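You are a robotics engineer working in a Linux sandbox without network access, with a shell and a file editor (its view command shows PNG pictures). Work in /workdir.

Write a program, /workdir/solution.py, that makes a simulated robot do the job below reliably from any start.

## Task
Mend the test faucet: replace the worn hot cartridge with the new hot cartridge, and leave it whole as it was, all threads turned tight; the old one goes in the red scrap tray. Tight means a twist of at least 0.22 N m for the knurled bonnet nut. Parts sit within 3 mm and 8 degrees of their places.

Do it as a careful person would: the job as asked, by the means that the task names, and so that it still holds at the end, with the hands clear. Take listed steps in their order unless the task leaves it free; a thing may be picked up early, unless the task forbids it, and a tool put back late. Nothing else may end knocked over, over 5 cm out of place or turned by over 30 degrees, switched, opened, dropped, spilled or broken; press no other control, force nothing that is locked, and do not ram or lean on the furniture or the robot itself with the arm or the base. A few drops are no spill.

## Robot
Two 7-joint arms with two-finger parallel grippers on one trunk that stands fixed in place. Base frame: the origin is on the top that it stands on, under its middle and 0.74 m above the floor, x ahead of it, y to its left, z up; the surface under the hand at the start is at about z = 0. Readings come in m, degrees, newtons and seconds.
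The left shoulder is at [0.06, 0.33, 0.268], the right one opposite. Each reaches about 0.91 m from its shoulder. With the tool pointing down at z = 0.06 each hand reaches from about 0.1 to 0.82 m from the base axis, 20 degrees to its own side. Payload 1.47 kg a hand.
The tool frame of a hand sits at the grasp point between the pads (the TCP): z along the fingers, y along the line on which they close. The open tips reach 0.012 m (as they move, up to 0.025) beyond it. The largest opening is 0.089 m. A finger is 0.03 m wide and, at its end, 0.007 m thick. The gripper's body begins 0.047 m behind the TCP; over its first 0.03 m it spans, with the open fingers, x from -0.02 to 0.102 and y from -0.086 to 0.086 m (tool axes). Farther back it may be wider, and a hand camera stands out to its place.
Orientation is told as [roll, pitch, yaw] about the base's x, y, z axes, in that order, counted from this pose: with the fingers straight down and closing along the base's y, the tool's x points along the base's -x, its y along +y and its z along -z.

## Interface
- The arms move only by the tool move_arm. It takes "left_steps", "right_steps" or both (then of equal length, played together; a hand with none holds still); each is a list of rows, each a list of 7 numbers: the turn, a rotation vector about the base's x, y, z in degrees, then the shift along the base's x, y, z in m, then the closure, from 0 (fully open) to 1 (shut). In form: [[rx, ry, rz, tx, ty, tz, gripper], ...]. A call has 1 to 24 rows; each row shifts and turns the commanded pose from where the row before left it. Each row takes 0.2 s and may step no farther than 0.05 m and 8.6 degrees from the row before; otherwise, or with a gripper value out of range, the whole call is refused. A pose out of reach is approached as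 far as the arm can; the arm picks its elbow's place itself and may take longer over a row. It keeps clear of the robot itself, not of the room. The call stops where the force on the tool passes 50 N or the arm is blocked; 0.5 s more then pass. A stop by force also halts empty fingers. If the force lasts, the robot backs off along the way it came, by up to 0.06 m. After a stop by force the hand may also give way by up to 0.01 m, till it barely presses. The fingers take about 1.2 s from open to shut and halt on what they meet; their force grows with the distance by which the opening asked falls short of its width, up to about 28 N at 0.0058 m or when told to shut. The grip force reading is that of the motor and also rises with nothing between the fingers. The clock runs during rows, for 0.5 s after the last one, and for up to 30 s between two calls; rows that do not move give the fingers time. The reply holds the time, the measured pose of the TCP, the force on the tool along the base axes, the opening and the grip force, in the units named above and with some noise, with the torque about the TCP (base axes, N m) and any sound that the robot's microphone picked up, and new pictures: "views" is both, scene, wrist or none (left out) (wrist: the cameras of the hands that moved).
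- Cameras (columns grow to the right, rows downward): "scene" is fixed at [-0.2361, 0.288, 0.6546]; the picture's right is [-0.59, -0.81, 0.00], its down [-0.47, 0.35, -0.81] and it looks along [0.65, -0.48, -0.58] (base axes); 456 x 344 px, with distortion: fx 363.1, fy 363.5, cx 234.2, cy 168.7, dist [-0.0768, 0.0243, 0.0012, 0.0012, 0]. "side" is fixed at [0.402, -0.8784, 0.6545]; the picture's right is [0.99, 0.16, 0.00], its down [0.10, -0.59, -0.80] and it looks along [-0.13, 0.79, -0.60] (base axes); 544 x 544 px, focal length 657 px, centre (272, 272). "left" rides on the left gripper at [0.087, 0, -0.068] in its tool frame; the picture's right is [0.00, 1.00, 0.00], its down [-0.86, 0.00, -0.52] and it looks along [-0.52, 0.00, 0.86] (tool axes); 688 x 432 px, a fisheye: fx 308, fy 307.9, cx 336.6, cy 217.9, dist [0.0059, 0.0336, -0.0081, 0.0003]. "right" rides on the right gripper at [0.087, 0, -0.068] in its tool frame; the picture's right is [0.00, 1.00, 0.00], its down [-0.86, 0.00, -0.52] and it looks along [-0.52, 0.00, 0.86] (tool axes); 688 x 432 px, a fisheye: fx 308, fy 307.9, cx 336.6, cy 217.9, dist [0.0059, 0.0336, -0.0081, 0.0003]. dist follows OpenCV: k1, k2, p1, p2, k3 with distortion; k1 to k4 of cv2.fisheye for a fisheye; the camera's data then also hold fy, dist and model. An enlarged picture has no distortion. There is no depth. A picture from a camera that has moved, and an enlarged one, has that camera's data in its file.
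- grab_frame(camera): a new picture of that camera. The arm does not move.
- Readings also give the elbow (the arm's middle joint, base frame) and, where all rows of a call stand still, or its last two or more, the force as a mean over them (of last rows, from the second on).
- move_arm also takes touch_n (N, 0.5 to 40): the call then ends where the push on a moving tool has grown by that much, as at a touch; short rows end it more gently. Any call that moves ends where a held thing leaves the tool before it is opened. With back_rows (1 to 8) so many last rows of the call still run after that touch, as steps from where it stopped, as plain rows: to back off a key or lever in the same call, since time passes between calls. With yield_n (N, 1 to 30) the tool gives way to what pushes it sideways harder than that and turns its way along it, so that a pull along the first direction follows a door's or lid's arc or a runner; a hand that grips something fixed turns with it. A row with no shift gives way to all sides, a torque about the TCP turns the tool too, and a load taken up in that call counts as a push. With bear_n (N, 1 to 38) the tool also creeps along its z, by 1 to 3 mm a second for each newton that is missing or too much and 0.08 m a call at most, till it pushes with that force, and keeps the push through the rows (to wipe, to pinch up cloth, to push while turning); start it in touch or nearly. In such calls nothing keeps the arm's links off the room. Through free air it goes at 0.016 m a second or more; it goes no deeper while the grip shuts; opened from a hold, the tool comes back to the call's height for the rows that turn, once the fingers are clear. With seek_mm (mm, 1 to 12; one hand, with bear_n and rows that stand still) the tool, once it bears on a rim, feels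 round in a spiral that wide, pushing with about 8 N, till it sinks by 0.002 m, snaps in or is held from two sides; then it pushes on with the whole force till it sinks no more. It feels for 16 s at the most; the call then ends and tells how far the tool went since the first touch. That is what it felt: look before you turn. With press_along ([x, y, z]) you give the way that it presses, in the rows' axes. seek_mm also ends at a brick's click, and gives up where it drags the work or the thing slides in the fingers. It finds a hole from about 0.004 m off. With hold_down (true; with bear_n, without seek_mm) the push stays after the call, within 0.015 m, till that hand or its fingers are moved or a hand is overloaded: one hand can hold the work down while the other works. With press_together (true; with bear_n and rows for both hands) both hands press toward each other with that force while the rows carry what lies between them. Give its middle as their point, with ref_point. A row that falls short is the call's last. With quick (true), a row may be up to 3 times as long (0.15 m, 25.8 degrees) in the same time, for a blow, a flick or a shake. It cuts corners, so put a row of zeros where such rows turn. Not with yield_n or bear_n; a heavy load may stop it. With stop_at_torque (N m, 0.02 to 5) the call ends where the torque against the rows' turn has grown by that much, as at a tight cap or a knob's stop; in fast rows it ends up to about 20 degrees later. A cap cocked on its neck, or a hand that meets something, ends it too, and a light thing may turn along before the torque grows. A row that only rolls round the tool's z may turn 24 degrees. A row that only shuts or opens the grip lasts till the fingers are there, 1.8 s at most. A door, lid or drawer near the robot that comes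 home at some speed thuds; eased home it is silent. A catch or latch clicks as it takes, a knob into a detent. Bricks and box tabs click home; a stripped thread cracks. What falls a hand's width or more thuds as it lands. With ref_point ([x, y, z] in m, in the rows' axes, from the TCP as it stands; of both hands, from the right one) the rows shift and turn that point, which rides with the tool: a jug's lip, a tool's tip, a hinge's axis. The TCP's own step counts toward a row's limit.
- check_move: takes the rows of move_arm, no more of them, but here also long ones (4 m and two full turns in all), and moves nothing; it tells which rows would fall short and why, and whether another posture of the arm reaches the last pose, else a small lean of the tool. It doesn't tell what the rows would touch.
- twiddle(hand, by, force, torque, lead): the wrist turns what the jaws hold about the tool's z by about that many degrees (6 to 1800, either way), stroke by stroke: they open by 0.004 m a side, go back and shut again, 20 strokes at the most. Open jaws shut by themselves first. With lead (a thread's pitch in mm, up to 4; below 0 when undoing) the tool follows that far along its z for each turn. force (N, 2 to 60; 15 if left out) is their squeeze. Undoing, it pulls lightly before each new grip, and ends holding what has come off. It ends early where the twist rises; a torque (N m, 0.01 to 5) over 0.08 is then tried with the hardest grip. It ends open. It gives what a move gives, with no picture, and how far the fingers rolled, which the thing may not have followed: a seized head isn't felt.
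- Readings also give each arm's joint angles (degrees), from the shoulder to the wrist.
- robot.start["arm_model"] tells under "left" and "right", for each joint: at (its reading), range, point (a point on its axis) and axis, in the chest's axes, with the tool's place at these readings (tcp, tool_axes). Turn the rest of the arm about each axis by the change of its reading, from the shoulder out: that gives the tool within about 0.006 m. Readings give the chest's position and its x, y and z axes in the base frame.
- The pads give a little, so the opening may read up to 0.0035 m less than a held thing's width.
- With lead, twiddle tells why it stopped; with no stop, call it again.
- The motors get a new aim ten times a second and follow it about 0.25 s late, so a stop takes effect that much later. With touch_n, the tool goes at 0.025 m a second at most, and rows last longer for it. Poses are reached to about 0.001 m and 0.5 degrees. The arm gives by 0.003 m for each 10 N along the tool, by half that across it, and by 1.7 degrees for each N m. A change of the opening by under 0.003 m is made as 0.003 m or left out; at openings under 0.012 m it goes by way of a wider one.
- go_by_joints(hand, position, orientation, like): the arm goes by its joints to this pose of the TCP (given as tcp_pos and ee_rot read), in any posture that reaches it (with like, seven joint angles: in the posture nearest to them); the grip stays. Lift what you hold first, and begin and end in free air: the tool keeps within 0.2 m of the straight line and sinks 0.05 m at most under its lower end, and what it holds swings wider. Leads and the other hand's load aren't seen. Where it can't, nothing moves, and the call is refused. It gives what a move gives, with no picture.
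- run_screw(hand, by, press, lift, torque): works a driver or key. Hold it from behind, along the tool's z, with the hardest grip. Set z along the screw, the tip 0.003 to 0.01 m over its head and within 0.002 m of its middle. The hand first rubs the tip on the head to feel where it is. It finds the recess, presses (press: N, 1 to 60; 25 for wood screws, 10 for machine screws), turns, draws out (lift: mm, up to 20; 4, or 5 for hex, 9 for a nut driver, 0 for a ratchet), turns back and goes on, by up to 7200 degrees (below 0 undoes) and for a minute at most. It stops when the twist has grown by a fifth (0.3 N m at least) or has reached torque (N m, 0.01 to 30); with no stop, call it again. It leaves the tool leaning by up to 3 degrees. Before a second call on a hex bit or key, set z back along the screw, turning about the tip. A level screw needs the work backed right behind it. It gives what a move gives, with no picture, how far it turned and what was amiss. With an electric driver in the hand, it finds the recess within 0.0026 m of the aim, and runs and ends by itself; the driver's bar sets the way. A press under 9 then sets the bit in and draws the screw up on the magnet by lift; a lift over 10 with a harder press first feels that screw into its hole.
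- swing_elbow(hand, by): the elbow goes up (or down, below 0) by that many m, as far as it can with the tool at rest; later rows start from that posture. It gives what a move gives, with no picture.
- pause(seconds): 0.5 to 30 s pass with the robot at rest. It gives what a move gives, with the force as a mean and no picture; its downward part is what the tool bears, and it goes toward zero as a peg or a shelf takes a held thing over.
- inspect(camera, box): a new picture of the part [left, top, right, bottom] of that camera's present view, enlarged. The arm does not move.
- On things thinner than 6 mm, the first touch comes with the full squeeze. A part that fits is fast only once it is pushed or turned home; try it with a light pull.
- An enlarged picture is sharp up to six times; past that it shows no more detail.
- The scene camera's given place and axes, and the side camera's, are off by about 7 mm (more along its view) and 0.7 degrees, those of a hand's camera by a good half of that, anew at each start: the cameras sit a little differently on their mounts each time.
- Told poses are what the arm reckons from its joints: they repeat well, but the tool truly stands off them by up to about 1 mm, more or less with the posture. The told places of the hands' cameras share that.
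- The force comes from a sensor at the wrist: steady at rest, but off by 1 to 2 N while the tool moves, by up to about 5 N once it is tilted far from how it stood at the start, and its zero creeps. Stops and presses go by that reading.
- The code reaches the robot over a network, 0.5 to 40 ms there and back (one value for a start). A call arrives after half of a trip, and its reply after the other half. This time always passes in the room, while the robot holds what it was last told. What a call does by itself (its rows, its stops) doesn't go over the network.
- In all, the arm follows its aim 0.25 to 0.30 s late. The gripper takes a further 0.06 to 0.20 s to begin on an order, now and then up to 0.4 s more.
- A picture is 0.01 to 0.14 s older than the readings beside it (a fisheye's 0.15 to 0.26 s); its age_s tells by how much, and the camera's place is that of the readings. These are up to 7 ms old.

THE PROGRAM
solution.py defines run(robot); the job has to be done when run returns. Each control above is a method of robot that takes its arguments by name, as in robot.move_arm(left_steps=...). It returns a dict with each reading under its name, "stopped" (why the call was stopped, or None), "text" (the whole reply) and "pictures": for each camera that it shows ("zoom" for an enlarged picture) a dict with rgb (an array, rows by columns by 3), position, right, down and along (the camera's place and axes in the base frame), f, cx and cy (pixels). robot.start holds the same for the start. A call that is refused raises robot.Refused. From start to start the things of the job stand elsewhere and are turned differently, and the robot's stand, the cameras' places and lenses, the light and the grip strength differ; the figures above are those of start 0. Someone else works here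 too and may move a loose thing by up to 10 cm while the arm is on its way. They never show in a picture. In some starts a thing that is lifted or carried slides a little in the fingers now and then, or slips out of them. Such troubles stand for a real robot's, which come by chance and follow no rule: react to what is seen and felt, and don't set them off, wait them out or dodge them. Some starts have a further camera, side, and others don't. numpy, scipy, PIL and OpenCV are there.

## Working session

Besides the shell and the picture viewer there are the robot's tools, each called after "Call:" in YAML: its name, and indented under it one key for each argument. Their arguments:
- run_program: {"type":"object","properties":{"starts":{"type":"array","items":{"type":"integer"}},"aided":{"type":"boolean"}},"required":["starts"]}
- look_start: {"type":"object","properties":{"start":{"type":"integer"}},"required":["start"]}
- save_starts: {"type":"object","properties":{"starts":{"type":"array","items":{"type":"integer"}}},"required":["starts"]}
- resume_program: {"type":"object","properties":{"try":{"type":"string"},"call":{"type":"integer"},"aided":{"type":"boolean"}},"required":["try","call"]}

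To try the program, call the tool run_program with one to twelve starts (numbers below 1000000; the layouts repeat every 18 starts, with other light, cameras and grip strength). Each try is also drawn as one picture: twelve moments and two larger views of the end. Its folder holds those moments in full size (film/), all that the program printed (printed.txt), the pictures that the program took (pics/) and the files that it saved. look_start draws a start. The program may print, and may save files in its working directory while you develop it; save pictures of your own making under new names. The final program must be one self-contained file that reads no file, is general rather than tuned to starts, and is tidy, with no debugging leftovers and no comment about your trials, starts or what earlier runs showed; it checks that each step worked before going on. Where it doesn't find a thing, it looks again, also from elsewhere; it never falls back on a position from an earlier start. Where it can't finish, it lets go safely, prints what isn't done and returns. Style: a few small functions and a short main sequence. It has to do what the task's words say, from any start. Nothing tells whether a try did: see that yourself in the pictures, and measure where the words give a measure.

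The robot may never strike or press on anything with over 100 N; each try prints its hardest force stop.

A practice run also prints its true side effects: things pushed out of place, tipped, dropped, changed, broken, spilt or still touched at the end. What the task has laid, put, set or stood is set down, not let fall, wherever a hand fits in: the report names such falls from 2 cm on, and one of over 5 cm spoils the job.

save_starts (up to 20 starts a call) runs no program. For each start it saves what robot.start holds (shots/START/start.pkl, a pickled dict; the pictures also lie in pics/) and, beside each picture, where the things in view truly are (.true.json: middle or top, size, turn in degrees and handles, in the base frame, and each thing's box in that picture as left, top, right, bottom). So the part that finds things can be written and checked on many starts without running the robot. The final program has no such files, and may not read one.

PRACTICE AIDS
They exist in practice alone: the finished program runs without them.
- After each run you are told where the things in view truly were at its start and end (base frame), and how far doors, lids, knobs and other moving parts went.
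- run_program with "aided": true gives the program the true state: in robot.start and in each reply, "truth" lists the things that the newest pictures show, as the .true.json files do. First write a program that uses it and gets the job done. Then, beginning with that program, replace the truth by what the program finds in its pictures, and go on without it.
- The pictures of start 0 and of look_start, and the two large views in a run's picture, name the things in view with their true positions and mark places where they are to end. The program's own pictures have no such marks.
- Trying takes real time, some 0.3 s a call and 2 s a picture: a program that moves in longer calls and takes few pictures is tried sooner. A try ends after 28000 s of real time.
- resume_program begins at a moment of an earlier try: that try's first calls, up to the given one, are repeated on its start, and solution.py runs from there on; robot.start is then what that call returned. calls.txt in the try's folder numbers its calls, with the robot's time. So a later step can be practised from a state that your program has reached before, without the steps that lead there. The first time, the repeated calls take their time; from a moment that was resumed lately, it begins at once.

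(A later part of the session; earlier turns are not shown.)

View /workdir/view/a.png

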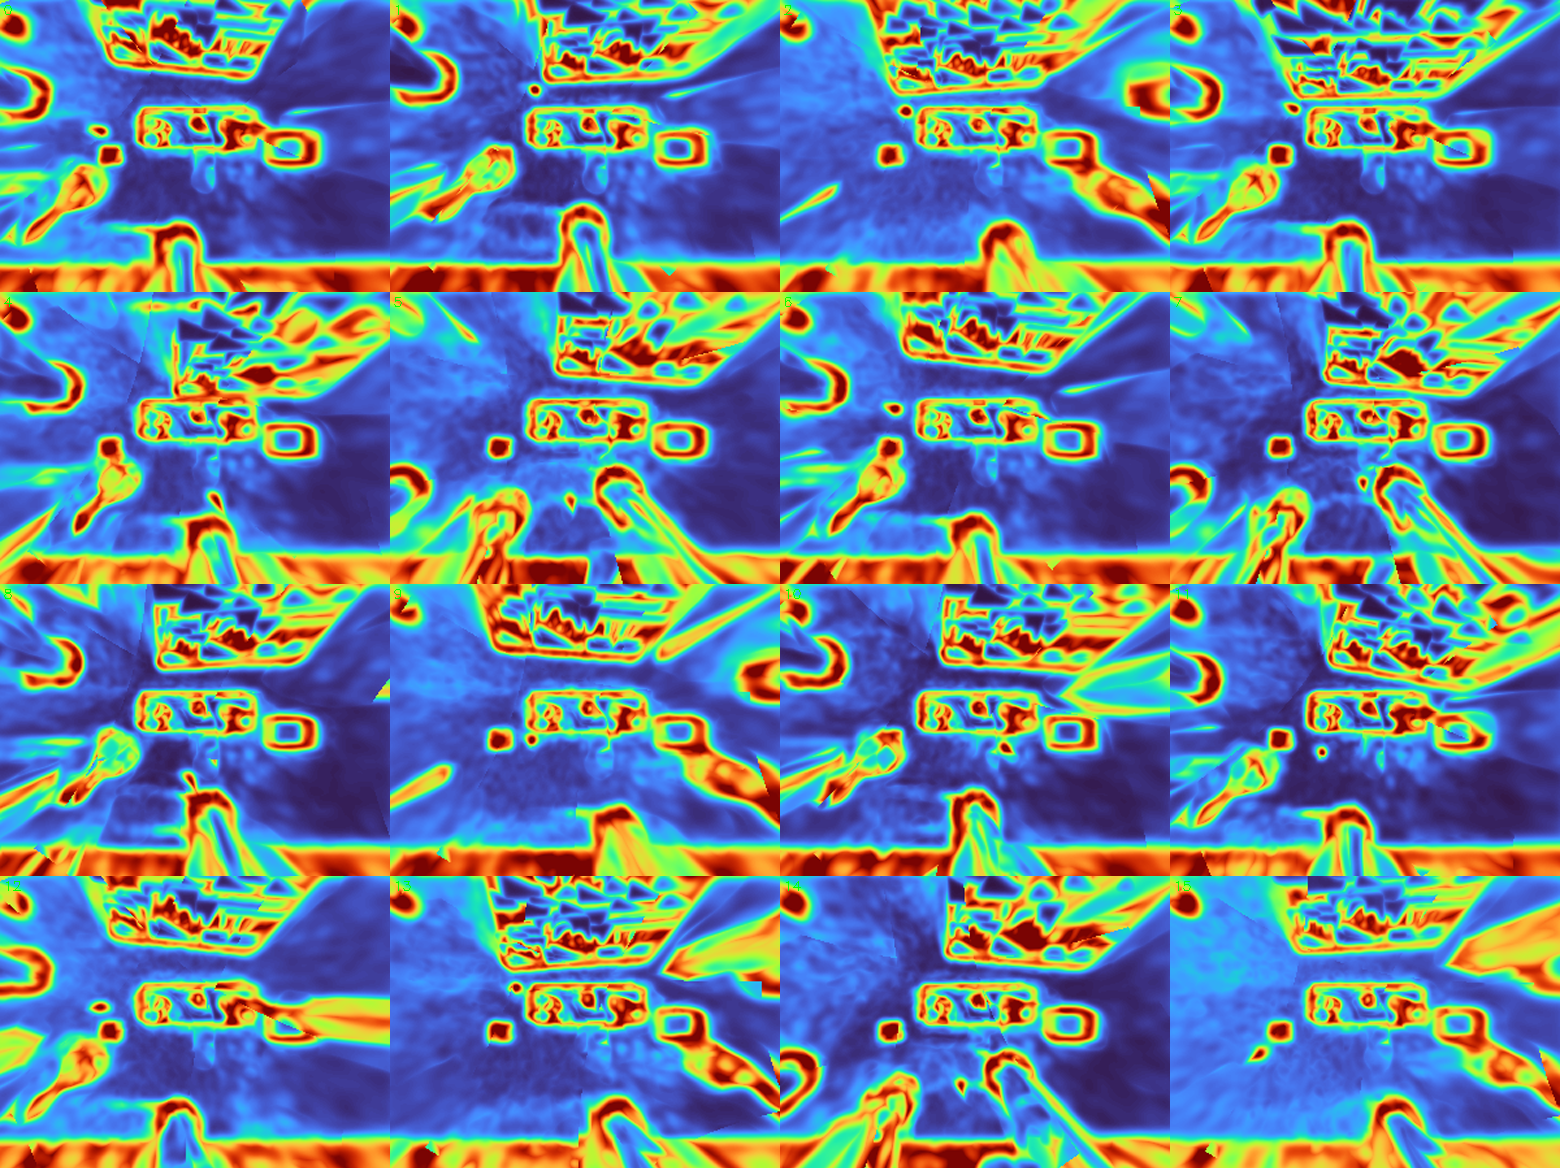

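```bash
cd /workdir; ls dev runs | head -80; cat dev/a_base.py
```

```text
dev:
a_base.py
b_see.py
cal.pkl
cam.py
data.py
e1.py
e10.py
e2.py
e3.py
e4.py
e5.py
e6.py
e7.py
e8.py
e9.py
lib.py
lib0.py
m1.py
m2.py
mock.py
o1.txt
o2.txt
obs.pkl
p1.py
p2.py
t1.py
t10.py
t11.py
t12.py
t13.py
t14.py
t15.py
t2.py
t3.py
t4.py
t5.py
t6.py
t7.py
t8.py
t9.py
z_dev.py

runs:
002_start0
003_start0
004_start0
005_start0
006_start0
007_start0
008_start0
009_start7
010_start0
011_start0
012_start0
012_start2
012_start7
012_start8
013_start4
013_start5
013_start7
013_start8
014_start18
014_start19
014_start20
014_start21
014_start22
014_start23
014_start24
014_start25
014_start26
014_start27
014_start30
014_start31
015_start36
015_start38
015_start41
015_start47
016_start36
016_start38
"""Mends the test faucet: strips the hot valve, scraps the worn cartridge, and rebuilds the valve round the new one.

A hand pose is (x, y, z, yaw, tilt), the tilt being about the level line on which the jaws close.
The faucet's frame stands under the hot valve, with u toward the cold valve and v toward the leaflet.
"""
import itertools

import cv2
import numpy as np
from scipy.optimize import least_squares
from scipy.spatial.transform import Rotation

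UP = np.array([0.0, 0.0, 1.0])
OPEN = 0.089


class Trouble(Exception):
    """A step did not work."""


# ---------------------------------------------------------------- geometry

def wrap(angle, period=360.0):
    return (angle + period / 2) % period - period / 2


def heading(angle):
    angle = np.radians(angle)
    return np.stack([np.cos(angle), np.sin(angle), np.zeros_like(angle)], -1)


def bearing(vector):
    return np.degrees(np.arctan2(vector[..., 1], vector[..., 0]))


def length(vectors):
    return np.linalg.norm(vectors, axis=-1)


def unit(vectors):
    return vectors / (length(vectors)[..., None] + 1e-12)


def grid(*ranges):
    return np.stack(np.meshgrid(*ranges, indexing="ij"), -1).reshape(-1, len(ranges))


def pose(point, yaw, tilt=0.0):
    return np.array([*point, yaw, tilt], float)


def shifted(p, shift):
    return p + np.r_[shift, 0, 0]


def tool_axes(p):
    return Rotation.from_euler("yz", np.asarray(p)[..., [4, 3]], degrees=True).as_matrix() * [-1, 1, -1]


def through(stops, step=0.025, turn=8.0):
    """Poses in short steps along straight lines through the stops."""
    path = [stops[0]]
    for a, b in zip(stops, stops[1:]):
        count = int(np.ceil(max(length((b - a)[:3]) / step, length((b - a)[3:]) / turn) - 1e-6))
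        path += list(np.linspace(a, b, count + 1)[1:])


def rod_distance(points, a, b, radius):
    a, along = np.asarray(a), np.subtract(b, a)
    share = np.clip((points - a) @ along / (along @ along + 1e-12), 0, 1)
    return length(points - a - share[..., None] * along) - radius


def box_distance(points, middle, half):
    beyond = np.abs(points - middle) - half
    return length(np.maximum(beyond, 0)) + np.minimum(beyond.max(-1), 0)


class Frame:
    """An upright frame on the table."""

    def __init__(self, origin, yaw):
        self.origin, self.yaw = np.array([origin[0], origin[1], 0.0]), yaw
        self.axes = np.array([heading(yaw), heading(yaw + 90), UP])

    def world(self, points):
        return self.origin + np.asarray(points) @ self.axes

    def local(self, points):
        return (points - self.origin) @ self.axes.T


# ---------------------------------------------------------------- the room and the arms

BOARD = ((0.1, 0.003, 0.0), (0.163, 0.053, 0.03))
TRAY = ((0.0, 0.0, 0.0), (0.06, 0.045, 0.022))
SPOUT = [(0.1, 0.012, 0.03), (0.1, 0.012, 0.11), (0.1, -0.005, 0.136), (0.1, -0.07, 0.149), (0.1, -0.096, 0.115)]
FAUCET_RODS = [((0.2, 0, 0), (0.2, 0, 0.095), 0.027), ((0.1, 0.012, 0), (0.1, 0.012, 0.035), 0.023),
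               *[(a, b, 0.013) for a, b in zip(SPOUT, SPOUT[1:])]]
ROBOT_RODS = [((0, 0, 0), (0, 0, 0.06), 0.055), ((0.045, 0, 0.1), (-0.07, 0, 0.1), 0.035),
              ((-0.01, 0, 0.1), (-0.2, 0, 0.9), 0.03), *[((0.06, y, 0), (0.06, y, 0.3), 0.055) for y in (0.33, -0.33)]]
WALL = 0.42


class Room:
    """What is known to stand on the table."""

    def __init__(self):
        self.faucet = self.leaflet = self.tray = None
        self.rods = {}

    def distance(self, points, skip=()):
        """From each point to the nearest thing, the table and the things named in skip left out."""
        found = [rod_distance(points, *rod) for rod in ROBOT_RODS]
        found += [rod_distance(points, *rod) for name, rod in self.rods.items() if name not in skip]
        if self.faucet:
            local = self.faucet.local(points)
            found += [WALL - local[..., 1]] + [rod_distance(local, *rod) for rod in FAUCET_RODS]
            found += [box_distance(local, *BOARD)] * ("board" not in skip)
        if self.leaflet:
            u, v, z = np.moveaxis(self.leaflet.local(points), -1, 0)
            found.append(np.max([np.abs(u) - 0.21, z - 0.265, 0.5 * z - 0.866 * v, v - 0.195], 0))
        if self.tray and "tray" not in skip:
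            found.append(box_distance(self.tray.local(points), *TRAY))
        return np.min(found, 0)


def tip_reach(width):
    return np.interp(width, [0, 0.02, 0.043, 0.055, 0.07, OPEN], [0.0247, 0.0253, 0.024, 0.0222, 0.0189, 0.0126])


def hand_balls(width):
    """The hand and its camera as balls (x, y, z, radius) in the tool frame."""
    y, z = width / 2, tip_reach(width)
    side = [(x, y + 0.004, z - 0.005, 0.005) for x in (-0.01, 0, 0.01)]
    side += [(x, y + 0.007, z - back, 0.009) for x in (-0.007, 0.007) for back in (0.018, 0.033)]
    side += [(0, y + 0.016, z - 0.05, 0.014), (0, y + 0.03, z - 0.072, 0.014),
             (0, 0.028, -0.073, 0.027), (0, 0.015, -0.115, 0.042)]
    middle = [(0, 0, -0.073, 0.027), (0, 0, -0.165, 0.045), (0, 0, -0.22, 0.055), (0.092, 0, -0.078, 0.026),
              (0.06, 0, -0.105, 0.016), (-0.044, 0, -0.095, 0.024), (-0.044, 0, -0.12, 0.024)]
    return np.r_[side, np.multiply(side, [1, -1, 1, 1]), middle]


def over_table(p, width):
    """How high the lowest point of the hand is at this pose."""
    balls = hand_balls(width)
    return np.min(p[2] + balls[:, :3] @ tool_axes(p)[2] - balls[:, 3])


class Arm:
    """One arm: its readings, its plain moves, and its ways round the things in the room."""

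    def __init__(self, robot, side, room):
        self.robot, self.side, self.room = robot, side, room
        self.model = {name: np.array(value, float) for name, value in robot.start["arm_model"][side].items()}
        self.chest = np.array(robot.start["chest position"])
        self.base = (self.chest + self.model["point"][0]) * [1, 1, 0]
        self.closure, self.load = 0.0, np.zeros((0, 4))
        self.read(robot.start)
        self.aim = self.pose

    def read(self, reply):
        names = "joint angles", "width", "wrist_force", "ft_torque", "tcp_pos", "ee_rot"
        self.joints, self.width, self.force, self.torque, point, angles = (np.array(reply[f"{self.side}_{n}"]) for n in names)
        self.axes = Rotation.from_euler("xyz", angles, degrees=True).as_matrix() * [-1, 1, -1]
        yaw = bearing(self.axes[:, 1]) - 90
        self.pose = pose(point, yaw, np.degrees(np.arctan2(-self.axes[:, 2] @ heading(yaw), -self.axes[2, 2])))
        self.text = reply["text"]
        log(self, reply)  #DEV

    def rows(self, path):
        poses = np.r_[[self.aim], path]
        axes = tool_axes(poses)
        turns = Rotation.from_matrix(axes[1:] @ axes[:-1].transpose(0, 2, 1)).as_rotvec(degrees=True)
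        return {self.side + "_steps": np.c_[turns, np.diff(poses[:, :3], axis=0), np.full(len(path), self.closure)].tolist()}

    def play(self, path, **options):
        """Runs along the poses. True if a touch that the options ask for ended it; any other stop is trouble."""
        for first in range(0, len(path), 24):
            part = path[first:first + 24]
            reply = self.robot.move_arm(**self.rows(part), **options)
            self.read(reply)
            why = reply["stopped"] or ("out of reach" if "out of reach" in self.text else None)
            self.aim = self.pose if why or "bear_n" in options else part[-1]
            if why and ("was asked" in why or "torque" in why or "seek_mm" in options) and "left the tool" not in why:
                return True
            if why:
                raise Trouble(why)
        return False

    def move(self, goal, step=0.02, turn=8.0, **options):
        goal = pose(goal[:3], self.aim[3] + wrap(goal[3] - self.aim[3]), goal[4])
        return self.play(through([self.aim, goal], step, turn)[1:], **options)

    def stay(self, rows=2, **options):
        return self.play(np.array([self.aim] * rows), **options)

    def jaws(self, width):
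        self.closure = 1 - min(width, OPEN) / OPEN
        self.stay()

    def chain(self, joints):
        """The tool's place and axes, and each joint's point and axis, at these joint angles."""
        model = self.model
        turns = Rotation.from_rotvec(model["axis"] * (joints - model["at"])[:, None], degrees=True).as_matrix()
        axes, shift, points, lines = np.eye(3), self.chest, [], []
        for point, line, turn in zip(model["point"], model["axis"], turns):
            points.append(axes @ point + shift)
            lines.append(axes @ line)
            axes = axes @ turn
            shift = points[-1] - axes @ point
        return axes @ model["tcp"] + shift, axes @ model["tool_axes"].T, np.array(points), np.array(lines)

    def follows(self, path):
        """Whether the arm can run the path with its joints off their limits, its elbow up and its forearm clear."""
        joints, links = self.joints, []
        low, high = (self.model["range"] + np.outer([8, 8, 8, 2, 8, 8, 12], [1, -1])).T
        low, high = np.minimum(low, joints - 1), np.maximum(high, joints + 1)
        for p, wanted in zip(path, tool_axes(path)):
            for _ in range(7):
                tcp, axes, points, lines = self.chain(joints)
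                miss = np.r_[p[:3] - tcp, 0.3 * Rotation.from_matrix(wanted @ axes.T).as_rotvec()]
                if length(miss) < 0.002:
                    break
                slope = np.c_[np.cross(lines, tcp - points), 0.3 * lines].T
                joints = joints + np.degrees(slope.T @ np.linalg.solve(slope @ slope.T + 1e-4 * np.eye(6), miss))
            if length(miss) >= 0.002 or (joints < low).any() or (joints > high).any():
                WHY['conv' if length(miss) >= 0.002 else 'j%s' % (np.nonzero((joints < low) | (joints > high))[0] + 1)] += 1  #DEV
                return False
            links.append(np.linspace(points[5], points[3], 4))
        links = np.array(links)
        spare = np.minimum(self.room.distance(links) - 0.06, links[..., 2] - [0.12, 0.18, 0.24, 0.36]).min(1)
        self.ends = joints  #DEV
        WHY['forearm'] += int(spare.min() < min(0, spare[0] - 0.005))  #DEV
        return spare.min() >= min(0, spare[0] - 0.005)

    def strain(self, p):
        """How awkward a pose is for the arm: the wrist too near, too far or wound up."""
        wrist = (p[:3] - 0.27 * tool_axes(p)[:, 2] - self.base) * [1, 1, 0]
        twist = abs(wrap(p[3] - bearing(wrist) - 180))
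        return 1000 * max(0, 0.26 - length(wrist), length(wrist) - 0.62) + max(0, twist + abs(p[4]) - 115)

    def allowed(self, path):
        """Whether the robot finds the path within reach and clear of its own body."""
        keep = np.unique(np.linspace(0, len(path) - 1, 24).round().astype(int))
        text = self.robot.check_move(**self.rows(path[keep]))["text"]
        if "short" in text: say('   check:', text[:200]); WHY['check'] += 1  #DEV
        return "short" not in text

    def clearance(self, path, skip=(), width=None):
        """For each pose, the gap between the hand with its load and the things in the room."""
        balls = np.r_[hand_balls(width or self.width), self.load]
        points = path[:, None, :3] + balls[:, :3] @ tool_axes(path).transpose(0, 2, 1)
        return (self.room.distance(points, skip) - balls[:, 3]).min(1)

    def crossings(self, goal):
        """Clear ways to a pose, the lowest first: up, across (straight or round the arm's base) and down."""
        start, top = self.aim, max(self.aim[2], goal[2])
        turn = wrap(goal[3] - start[3])
        spokes = np.array([start[:3], goal[:3]]) - self.base
        first, last = bearing(spokes)
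        bow = self.base + heading(first + wrap(last - first) / 2) * max(*length(spokes[:, :2]), 0.3)
        heights = [top] + [h for h in (0.12, 0.16, 0.2, 0.24, 0.3, 0.36) if h > top + 0.01]
        for height, spin, bowed in itertools.product(heights, (turn, turn - np.copysign(360, turn)), (0, 1)):
            a, b = pose([*start[:2], height], *start[3:]), pose([*goal[:2], height], start[3] + spin, goal[4])
            path = through([start, a, *[pose([*bow[:2], height], *(a + b)[3:] / 2)] * bowed, b, pose(goal[:3], *b[3:])])
            gaps = self.clearance(path)
            needed = [gaps[end] - 0.002 + 0.15 * length(path[:, :3] - path[end, :3]) for end in (0, -1)]
            if (gaps >= np.minimum(0.02, np.minimum(*needed))).all() and min(over_table(p, self.width) for p in path) > 0.005:
                yield path

    def travel(self, options, skip=(), width=None):
        """Options are (cost, poses). Goes to the first pose of the best one that can be run to its end; returns its poses."""
        WHY.clear(); began = time.time()  #DEV
        if abs(self.joints[2]) > 25:
            self.read(self.robot.swing_elbow(hand=self.side, by=0.3))
        gaps = [self.clearance(through(stops), skip, width).min() for _, stops in options]
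        ranked = [(cost + 4000 * max(0, 0.015 - gap) + self.strain(stops[-1]) + 0.1 * abs(wrap(stops[0][3] - self.aim[3])), stops)
                  for (cost, stops), gap in zip(options, gaps) if gap > 0.003]
        WHY['ranked'] = len(ranked)  #DEV
        for _, stops in sorted(ranked, key=lambda option: option[0])[:60]:
            for path in itertools.islice(self.crossings(stops[0]), 10):
                stops = np.add(stops, [0, 0, 0, path[-1, 3] - stops[0][3], 0])
                whole = np.r_[path, through(stops)]
                if self.follows(whole) and self.allowed(whole):
                    say('   route', len(path), 'top %.2f' % path[:, 2].max(), 'plan %.1fs' % (time.time() - began), stops[-1].round(3).tolist(), 'cost %.0f' % _, self.ends.round().tolist())  #DEV
                    self.play(path[1:])
                    return stops
        say('   no way', dict(WHY), self.aim, self.joints)  #DEV
        raise Trouble("the arm has no clear way there")
```

```bash
cd /workdir; cat dev/b_see.py
```

```text
# ---------------------------------------------------------------- pictures

class View:
    """A picture with its camera, set right by the mount's error (a shift and a turn in the camera's axes)."""

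    def __init__(self, picture, mount=np.zeros(6)):
        self.picture, self.fields = picture, {}
        self.tones = np.log(picture["rgb"].astype(np.float32) + 20)
        self.fisheye, self.focus = picture.get("model") == "fisheye", picture["f"]
        self.remount(mount)

    def remount(self, mount):
        told = np.array([self.picture[name] for name in ("right", "down", "along")])
        self.axes, self.eye = Rotation.from_rotvec(mount[3:]).as_matrix() @ told, self.picture["position"] + mount[:3] @ told
        return self

    def project(self, points):
        x, y, depth = np.moveaxis(np.float32(points - self.eye) @ np.float32(self.axes.T), -1, 0)
        off = np.hypot(x, y) + 1e-9
        bent = np.arctan2(off, depth) if self.fisheye else off / np.maximum(depth, 1e-3)
        terms = np.float32([1, *self.picture.get("dist", [])][:5 if self.fisheye else 3])
        scale = self.focus * bent / off * np.polyval(terms[::-1], np.minimum(bent * bent, 2))
        return np.stack([self.picture["cx"] - 0.5 + scale * x, self.picture["cy"] - 0.5 + scale * y], -1)

    def sample(self, image, pixels):
        """The values of an image of the picture's size at these pixels; zero outside it."""
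        rows = np.resize(np.float32(pixels), (pixels.size // 2048 + 1, 1024, 2))
        values = cv2.remap(image, rows, None, cv2.INTER_LINEAR).reshape(rows.size // 2, -1)
        return values[:pixels.size // 2].reshape(*pixels.shape[:-1], -1)

    def shows(self, points, margin=5):
        pixels = self.project(points)
        return ((pixels > margin) & (pixels < np.subtract(self.tones.shape[1::-1], margin))).all(-1)

    def tint(self, points, colour):
        """By how much one of red, green and blue outweighs the others at the points."""
        tones = self.sample(self.tones, self.project(points))
        return 1.5 * tones[..., colour] - 0.5 * tones.sum(-1)

    def edges(self, blur):
        """At each pixel the doubled angle of the edge there, as a vector that is about 1 long on any clear edge."""
        if not self.fields:
            image = cv2.GaussianBlur(self.tones, (0, 0), 0.7 if self.fisheye else 1.2)
            field = np.square(cv2.Sobel(image, -1, 1, 0) + 1j * cv2.Sobel(image, -1, 0, 1)).sum(-1)
            size = np.sqrt(np.abs(field)) + 1e-3
            ridge = cv2.morphologyEx(size, cv2.MORPH_TOPHAT, np.ones((13, 13)))
            field *= (ridge / size) ** 2 / (cv2.dilate(size, np.ones((3, 3))) ** 2 + 8 * np.median(size) ** 2)
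            self.fields[0] = np.float32(np.dstack([field.real, field.imag]))
        if blur not in self.fields:
            self.fields = {0: self.fields[0], blur: cv2.GaussianBlur(self.fields[0], (0, 0), blur) * float(np.hypot(1, blur / 1.3))}
        return self.fields[blur]

    def match(self, points, tangents, shown, slack):
        """For each set of points, how well edges through them lie on those of the picture, give or take slack metres."""
        blur = slack * self.focus / np.median(length(points[:, 0] - self.eye))
        pixels = self.project(points)
        x, y = np.moveaxis(self.project(points + 0.001 * tangents) - pixels, -1, 0)
        field = self.sample(self.edges(2 ** (round(2 * np.log2(blur)) / 2) if blur > 0.6 else 0), pixels)
        agree = (field[..., 0] * (y * y - x * x) - field[..., 1] * 2 * x * y) / (x * x + y * y + 1e-9)
        return (np.clip(agree, -1, 1) * shown).sum(-1) / np.maximum(shown.sum(-1), 0.45 * np.shape(shown)[-1])


def climb(score, spread, slack, rounds=14):
    """The numbers near zero that score best, and their score; score takes many sets of them and a shrinking slack."""
    random, middle, scatter = np.random.default_rng(0), np.zeros(len(spread)), np.eye(len(spread))
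    for now in np.geomspace(*slack, rounds):
        tries = random.multivariate_normal(middle, scatter, 150)
        best = tries[np.argsort(-score(tries * spread, now))[:12]]
        middle, scatter = best.mean(0), 0.25 * scatter + 0.45 * (best - middle).T @ (best - middle) / len(best)
    return middle * spread, score(middle[None] * spread, slack[1])[0]


def square_to(axis):
    """Two unit vectors square to the axis and to each other."""
    return np.linalg.svd([axis])[2][1:]


def peaks(points, scores, apart, count):
    """The indices of the best points that lie apart from each other."""
    scores, found = scores.copy(), []
    while len(found) < count and (scores > 0).any():
        found.append(np.argmax(scores))
        scores[length(points - points[found[-1]]) < apart] = 0
    return found


def faucet_guesses(view):
    """Faucet frames, each with its merit, from pairs of a red and a blue cap at the knobs' height and distance."""
    xs, ys = np.arange(-0.1, 0.9, 0.002), np.arange(-0.7, 0.7, 0.002)
    points, reach = grid(xs, ys, [0.108]), length(grid(*[np.arange(-9, 10) * 0.002] * 2)).reshape(19, 19)
    cap, ring = reach < 0.008, (reach > 0.012) & (reach < 0.018)
    spots = []
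    for colour in (0, 2):
        tint = view.tint(points, colour).reshape(len(xs), len(ys))
        merit = (cv2.filter2D(tint, -1, cap / cap.sum()) - cv2.dilate(tint, np.uint8(ring))).ravel() * view.shows(points)
        spots.append([(merit[i], points[i]) for i in peaks(points, merit, 0.02, 6)])
    return [(min(red, blue), Frame(hot, bearing(cold - hot))) for (red, hot), (blue, cold) in itertools.product(*spots)
            if abs(length(cold - hot) - 0.2) < 0.015]


def find_tray(views):
    """The frame of the red tray, from the view that shows it most nearly at its size; None if none does."""
    xs, ys = np.arange(-0.2, 1.0, 0.003), np.arange(-0.9, 0.9, 0.003)
    points, found = grid(xs, ys, [0.018]), []
    for view in views:
        tint = view.tint(points, 0)
        red = np.uint8(tint > np.median(tint[view.shows(points)]) + 0.5).reshape(len(xs), len(ys))
        red = cv2.morphologyEx(red, cv2.MORPH_OPEN, np.ones((5, 5)))
        for i in peaks(points, cv2.blur(np.float32(red), (25, 25)).ravel() - 0.5, 0.12, 3):
            middle, (a, b), yaw = cv2.minAreaRect(np.float32(points[(red.ravel() > 0) & (length(points - points[i]) < 0.1), :2]))
            found.append((np.hypot(max(a, b) - 0.12, min(a, b) - 0.09), Frame(middle, yaw if a > b else yaw + 90)))
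    miss, tray = min(found, key=lambda entry: entry[0], default=(1, None))
    return tray if miss < 0.025 else None


def find_leaflet(views, faucet):
    """The frame of the leaflet behind the faucet, from its lower edge and its leaning sides."""
    edge = np.linspace(0.05, 0.95, 14)[:, None]
    side, foot = np.array([0, 0.153, 0.265]), np.array([0.42, 0, 0])
    points = np.r_[edge * side - foot / 2, edge * side + foot / 2, (edge - 0.5) * foot]
    tangents = unit(np.repeat([side, side, foot], len(edge), 0))
    origins, found = faucet.world(grid(np.arange(-0.15, 0.4, 0.006), np.arange(0.06, 0.3, 0.006), [0])), []
    for yaw in faucet.yaw + np.arange(-24, 25, 2):
        axes = Frame(faucet.origin, yaw).axes
        scores = sum(view.match(origins[:, None] + points @ axes, tangents @ axes, np.ones(len(points)), 0.003) for view in views)
        found.append((scores.max(), Frame(origins[scores.argmax()], yaw)))
    return max(found, key=lambda entry: entry[0])[1]


def clutter(views, points):
    """How full of edges the pictures are at the points: the least of the views that show each, 1 where none does."""
    seen = [np.where(view.shows(points, 15), view.sample(cv2.GaussianBlur(length(view.edges(0)), (0, 0), 6), view.project(points))[:, 0], 1)
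            for view in views]
    return np.min(seen, 0)


# ---------------------------------------------------------------- the parts

class Shape:
    """A round part, in mm. Rims: (radius, height, slopes of the faces that meet there). Walls: (radius, from, to)."""

    def __init__(self, height, radius, rims, walls):
        self.height, self.radius, self.rims, self.walls = height / 1000, radius / 1000, rims, walls

    def rise(self, axis):
        """How high the part's middle is over what it rests on."""
        return self.height / 2 * abs(axis[2]) + self.radius * length(axis[:2])

    def outline(self, middles, axes, eye, gap):
        """Points, gap mm apart, on the edges of the part at each place; their tangents; which of them the eye sees."""
        rims = [(*rim, turn) for rim in self.rims for turn in np.linspace(0, 2 * np.pi, int(6.3 * rim[0] / gap) + 4)[1:]]
        walls = [(r, z, 0, 0, side) for r, low, high in self.walls for z in np.arange(low + gap / 4, high, gap) for side in (-1, 1)]
        r, z, *slopes, turn = np.array(rims + walls).T
        r, z, wall = r / 1000, z / 1000 - self.height / 2, np.arange(len(r)) >= len(rims)
        above = ((eye - middles) * axes).sum(-1)[:, None]
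        aside = eye - middles - above * axes
        far, frames = length(aside)[:, None], np.stack([unit(aside), np.cross(axes, unit(aside)), axes], 1)
        turn = np.where(wall, turn * np.arccos(np.minimum(r / (far + 1e-9), 1)), turn)
        cos, sin, zero = np.cos(turn), np.sin(turn), np.zeros_like(turn)
        facing = [np.cos(slope) * (far * cos - r) + np.sin(slope) * (above - z) > 0 for slope in np.radians(slopes)]
        points = middles[:, None] + np.stack([r * cos, r * sin, z + zero], -1) @ frames
        tangents = np.where(wall[:, None], UP, np.stack([-sin, cos, zero], -1)) @ frames
        return points, tangents, np.where(wall, far > 0.4 * np.abs(above), facing[0] | facing[1])

    def scores(self, views, middles, axes, slack):
        axes = np.broadcast_to(axes, middles.shape)
        return np.array([view.match(*self.outline(middles, axes, view.eye, 2 + 2000 * slack), slack) for view in views])

    def fit(self, views, middle, axis, shifts, tilts=(), slack=(0.0015, 0.0002), rounds=14):
        """Moves the part by any mix of the shifts, and its axis by the tilts, to fit the views: middle, axis and score."""
        moves = np.array([[*shift, 0, 0, 0] for shift in shifts] + [[0, 0, 0, *tilt] for tilt in tilts])
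        placed = lambda mixes: (middle + mixes @ moves[:, :3], unit(axis + mixes @ moves[:, 3:]))
        mix, score = climb(lambda mixes, now: self.scores(views, *placed(mixes), now).mean(0), np.ones(len(moves)), slack, rounds)
        return *placed(mix), score


KNOB = Shape(31, 23, [(9, 30.5, 90, 90), (11, 30.3, 90, 90), (20.1, 27.3, 90, 30), (17.8, 0, -90, -90), (6.3, 0, -90, -90)], [(23, 6, 22)])
SLEEVE = Shape(35, 24, [(7.4, 35, 90, 90), (21.1, 35, 90, 20), (23.1, 29, 20, 0), (23.1, 4.7, 0, 0), (25, 2.7, 45, 0),
                        (25, -0.4, 0, -90), (21.5, -0.4, -90, -90)], [(23.2, 6, 29)])
NUT = Shape(17, 19.5, [(6.8, 17, 90, 90), (18.7, 17, 90, 0), (19.2, -1.5, 0, -90), (16.9, -1.5, -90, -90)], [(19.5, 0, 16)])
CARTRIDGE = Shape(56, 10, [(3.4, 56, 90, 90), (6, 41.5, 90, 0), (9.7, 22.6, 90, 0), *[(9.6, z, 0, 0) for z in (14, 9, 6.6, 4)],
                           (8.5, 0, -45, -90)], [(9.7, 2, 22), (6, 24, 41), (4.3, 42, 55)])
KNOBS = np.array([[0, 0, 0.0925], [0.2, 0, 0.0925]])


def calibrate(views, faucet):
    """The error of the camera's mount and the faucet's frame, from the two knobs as these views show them."""
    sights = []
    for view, (k, knob) in itertools.product(views, enumerate(faucet.world(KNOBS))):
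        if view.shows(knob, 30):
            ray = unit(knob - view.eye)
            across = unit(np.cross(ray, view.axes[1]))
            frame = np.array([across, np.cross(ray, across), ray])
            middle, _, score = KNOB.fit([view], knob, UP, frame * [[0.004], [0.004], [0.006]], slack=(0.003, 0.0002))
            weights = 1 / np.array([0.0003, 0.0003, 0.01 if view.fisheye else 0.0005])
            sights += [(view, k, view.axes @ (middle - view.eye), weights[:, None] * frame @ view.axes.T)] * int(score > 0.3)
    if len(sights) < 4 or len({k for _, k, _, _ in sights}) < 2:
        raise Trouble("the knobs do not show")

    def misses(x):
        knobs = Frame(x[6:8], x[8]).world(KNOBS)
        errors = [weights @ (view.remount(x[:6]).axes @ (knobs[k] - view.eye) - seen) for view, k, seen, weights in sights]
        return np.r_[np.ravel(errors), x[:6] / [0.003, 0.003, 0.007, 0.004, 0.004, 0.004]]

    r = least_squares(misses, [0, 0, 0, 0, 0, 0, *faucet.origin[:2], faucet.yaw], loss="soft_l1")
    x = r.x
    say('cal', len(sights), 'rms %.2f' % np.sqrt(np.mean(r.fun ** 2)), (x[:3] * 1000).round(1), np.degrees(x[3:6]).round(2))  #DEV
    for view in views:
        view.remount(x[:6])
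    return x[:6], Frame(x[6:8], x[8])


def search(shape, views, spots, axes):
    """The place (middle, axis, score) that fits the views best, of the part at rest on any of the spots with any of the axes."""
    middles = [spots + UP * shape.rise(axis) for axis in axes]
    scores = np.concatenate([shape.scores(views, places, axis, 0.0015).mean(0) for places, axis in zip(middles, axes)])
    middles, axes = np.concatenate(middles), np.repeat(axes, len(spots), 0)
    fits = [shape.fit(views, middles[i], axes[i], 0.0015 * np.eye(3), 0.1 * square_to(axes[i]), (0.0015, 0.0004), 8)
            for i in peaks(np.c_[middles, 0.02 * axes], scores, 0.008, 10)]
    return max(fits, key=lambda fit: fit[2])
RESTS = np.r_[[UP, -UP], heading(np.arange(0, 360, 10))]


def change(before, after, points):
    """How much the colour at the points differs between two rounds of views from the same poses."""
    found = []
    for pair in zip(before, after):
        old, new = (view.sample(cv2.GaussianBlur(view.tones, (0, 0), 1.5), view.project(points)) for view in pair)
        shown = pair[0].shows(points) & pair[1].shows(points)
        found.append(length(new - old - np.median((new - old)[shown], 0)) * shown)
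    return np.sort(found, 0)[-2]
```

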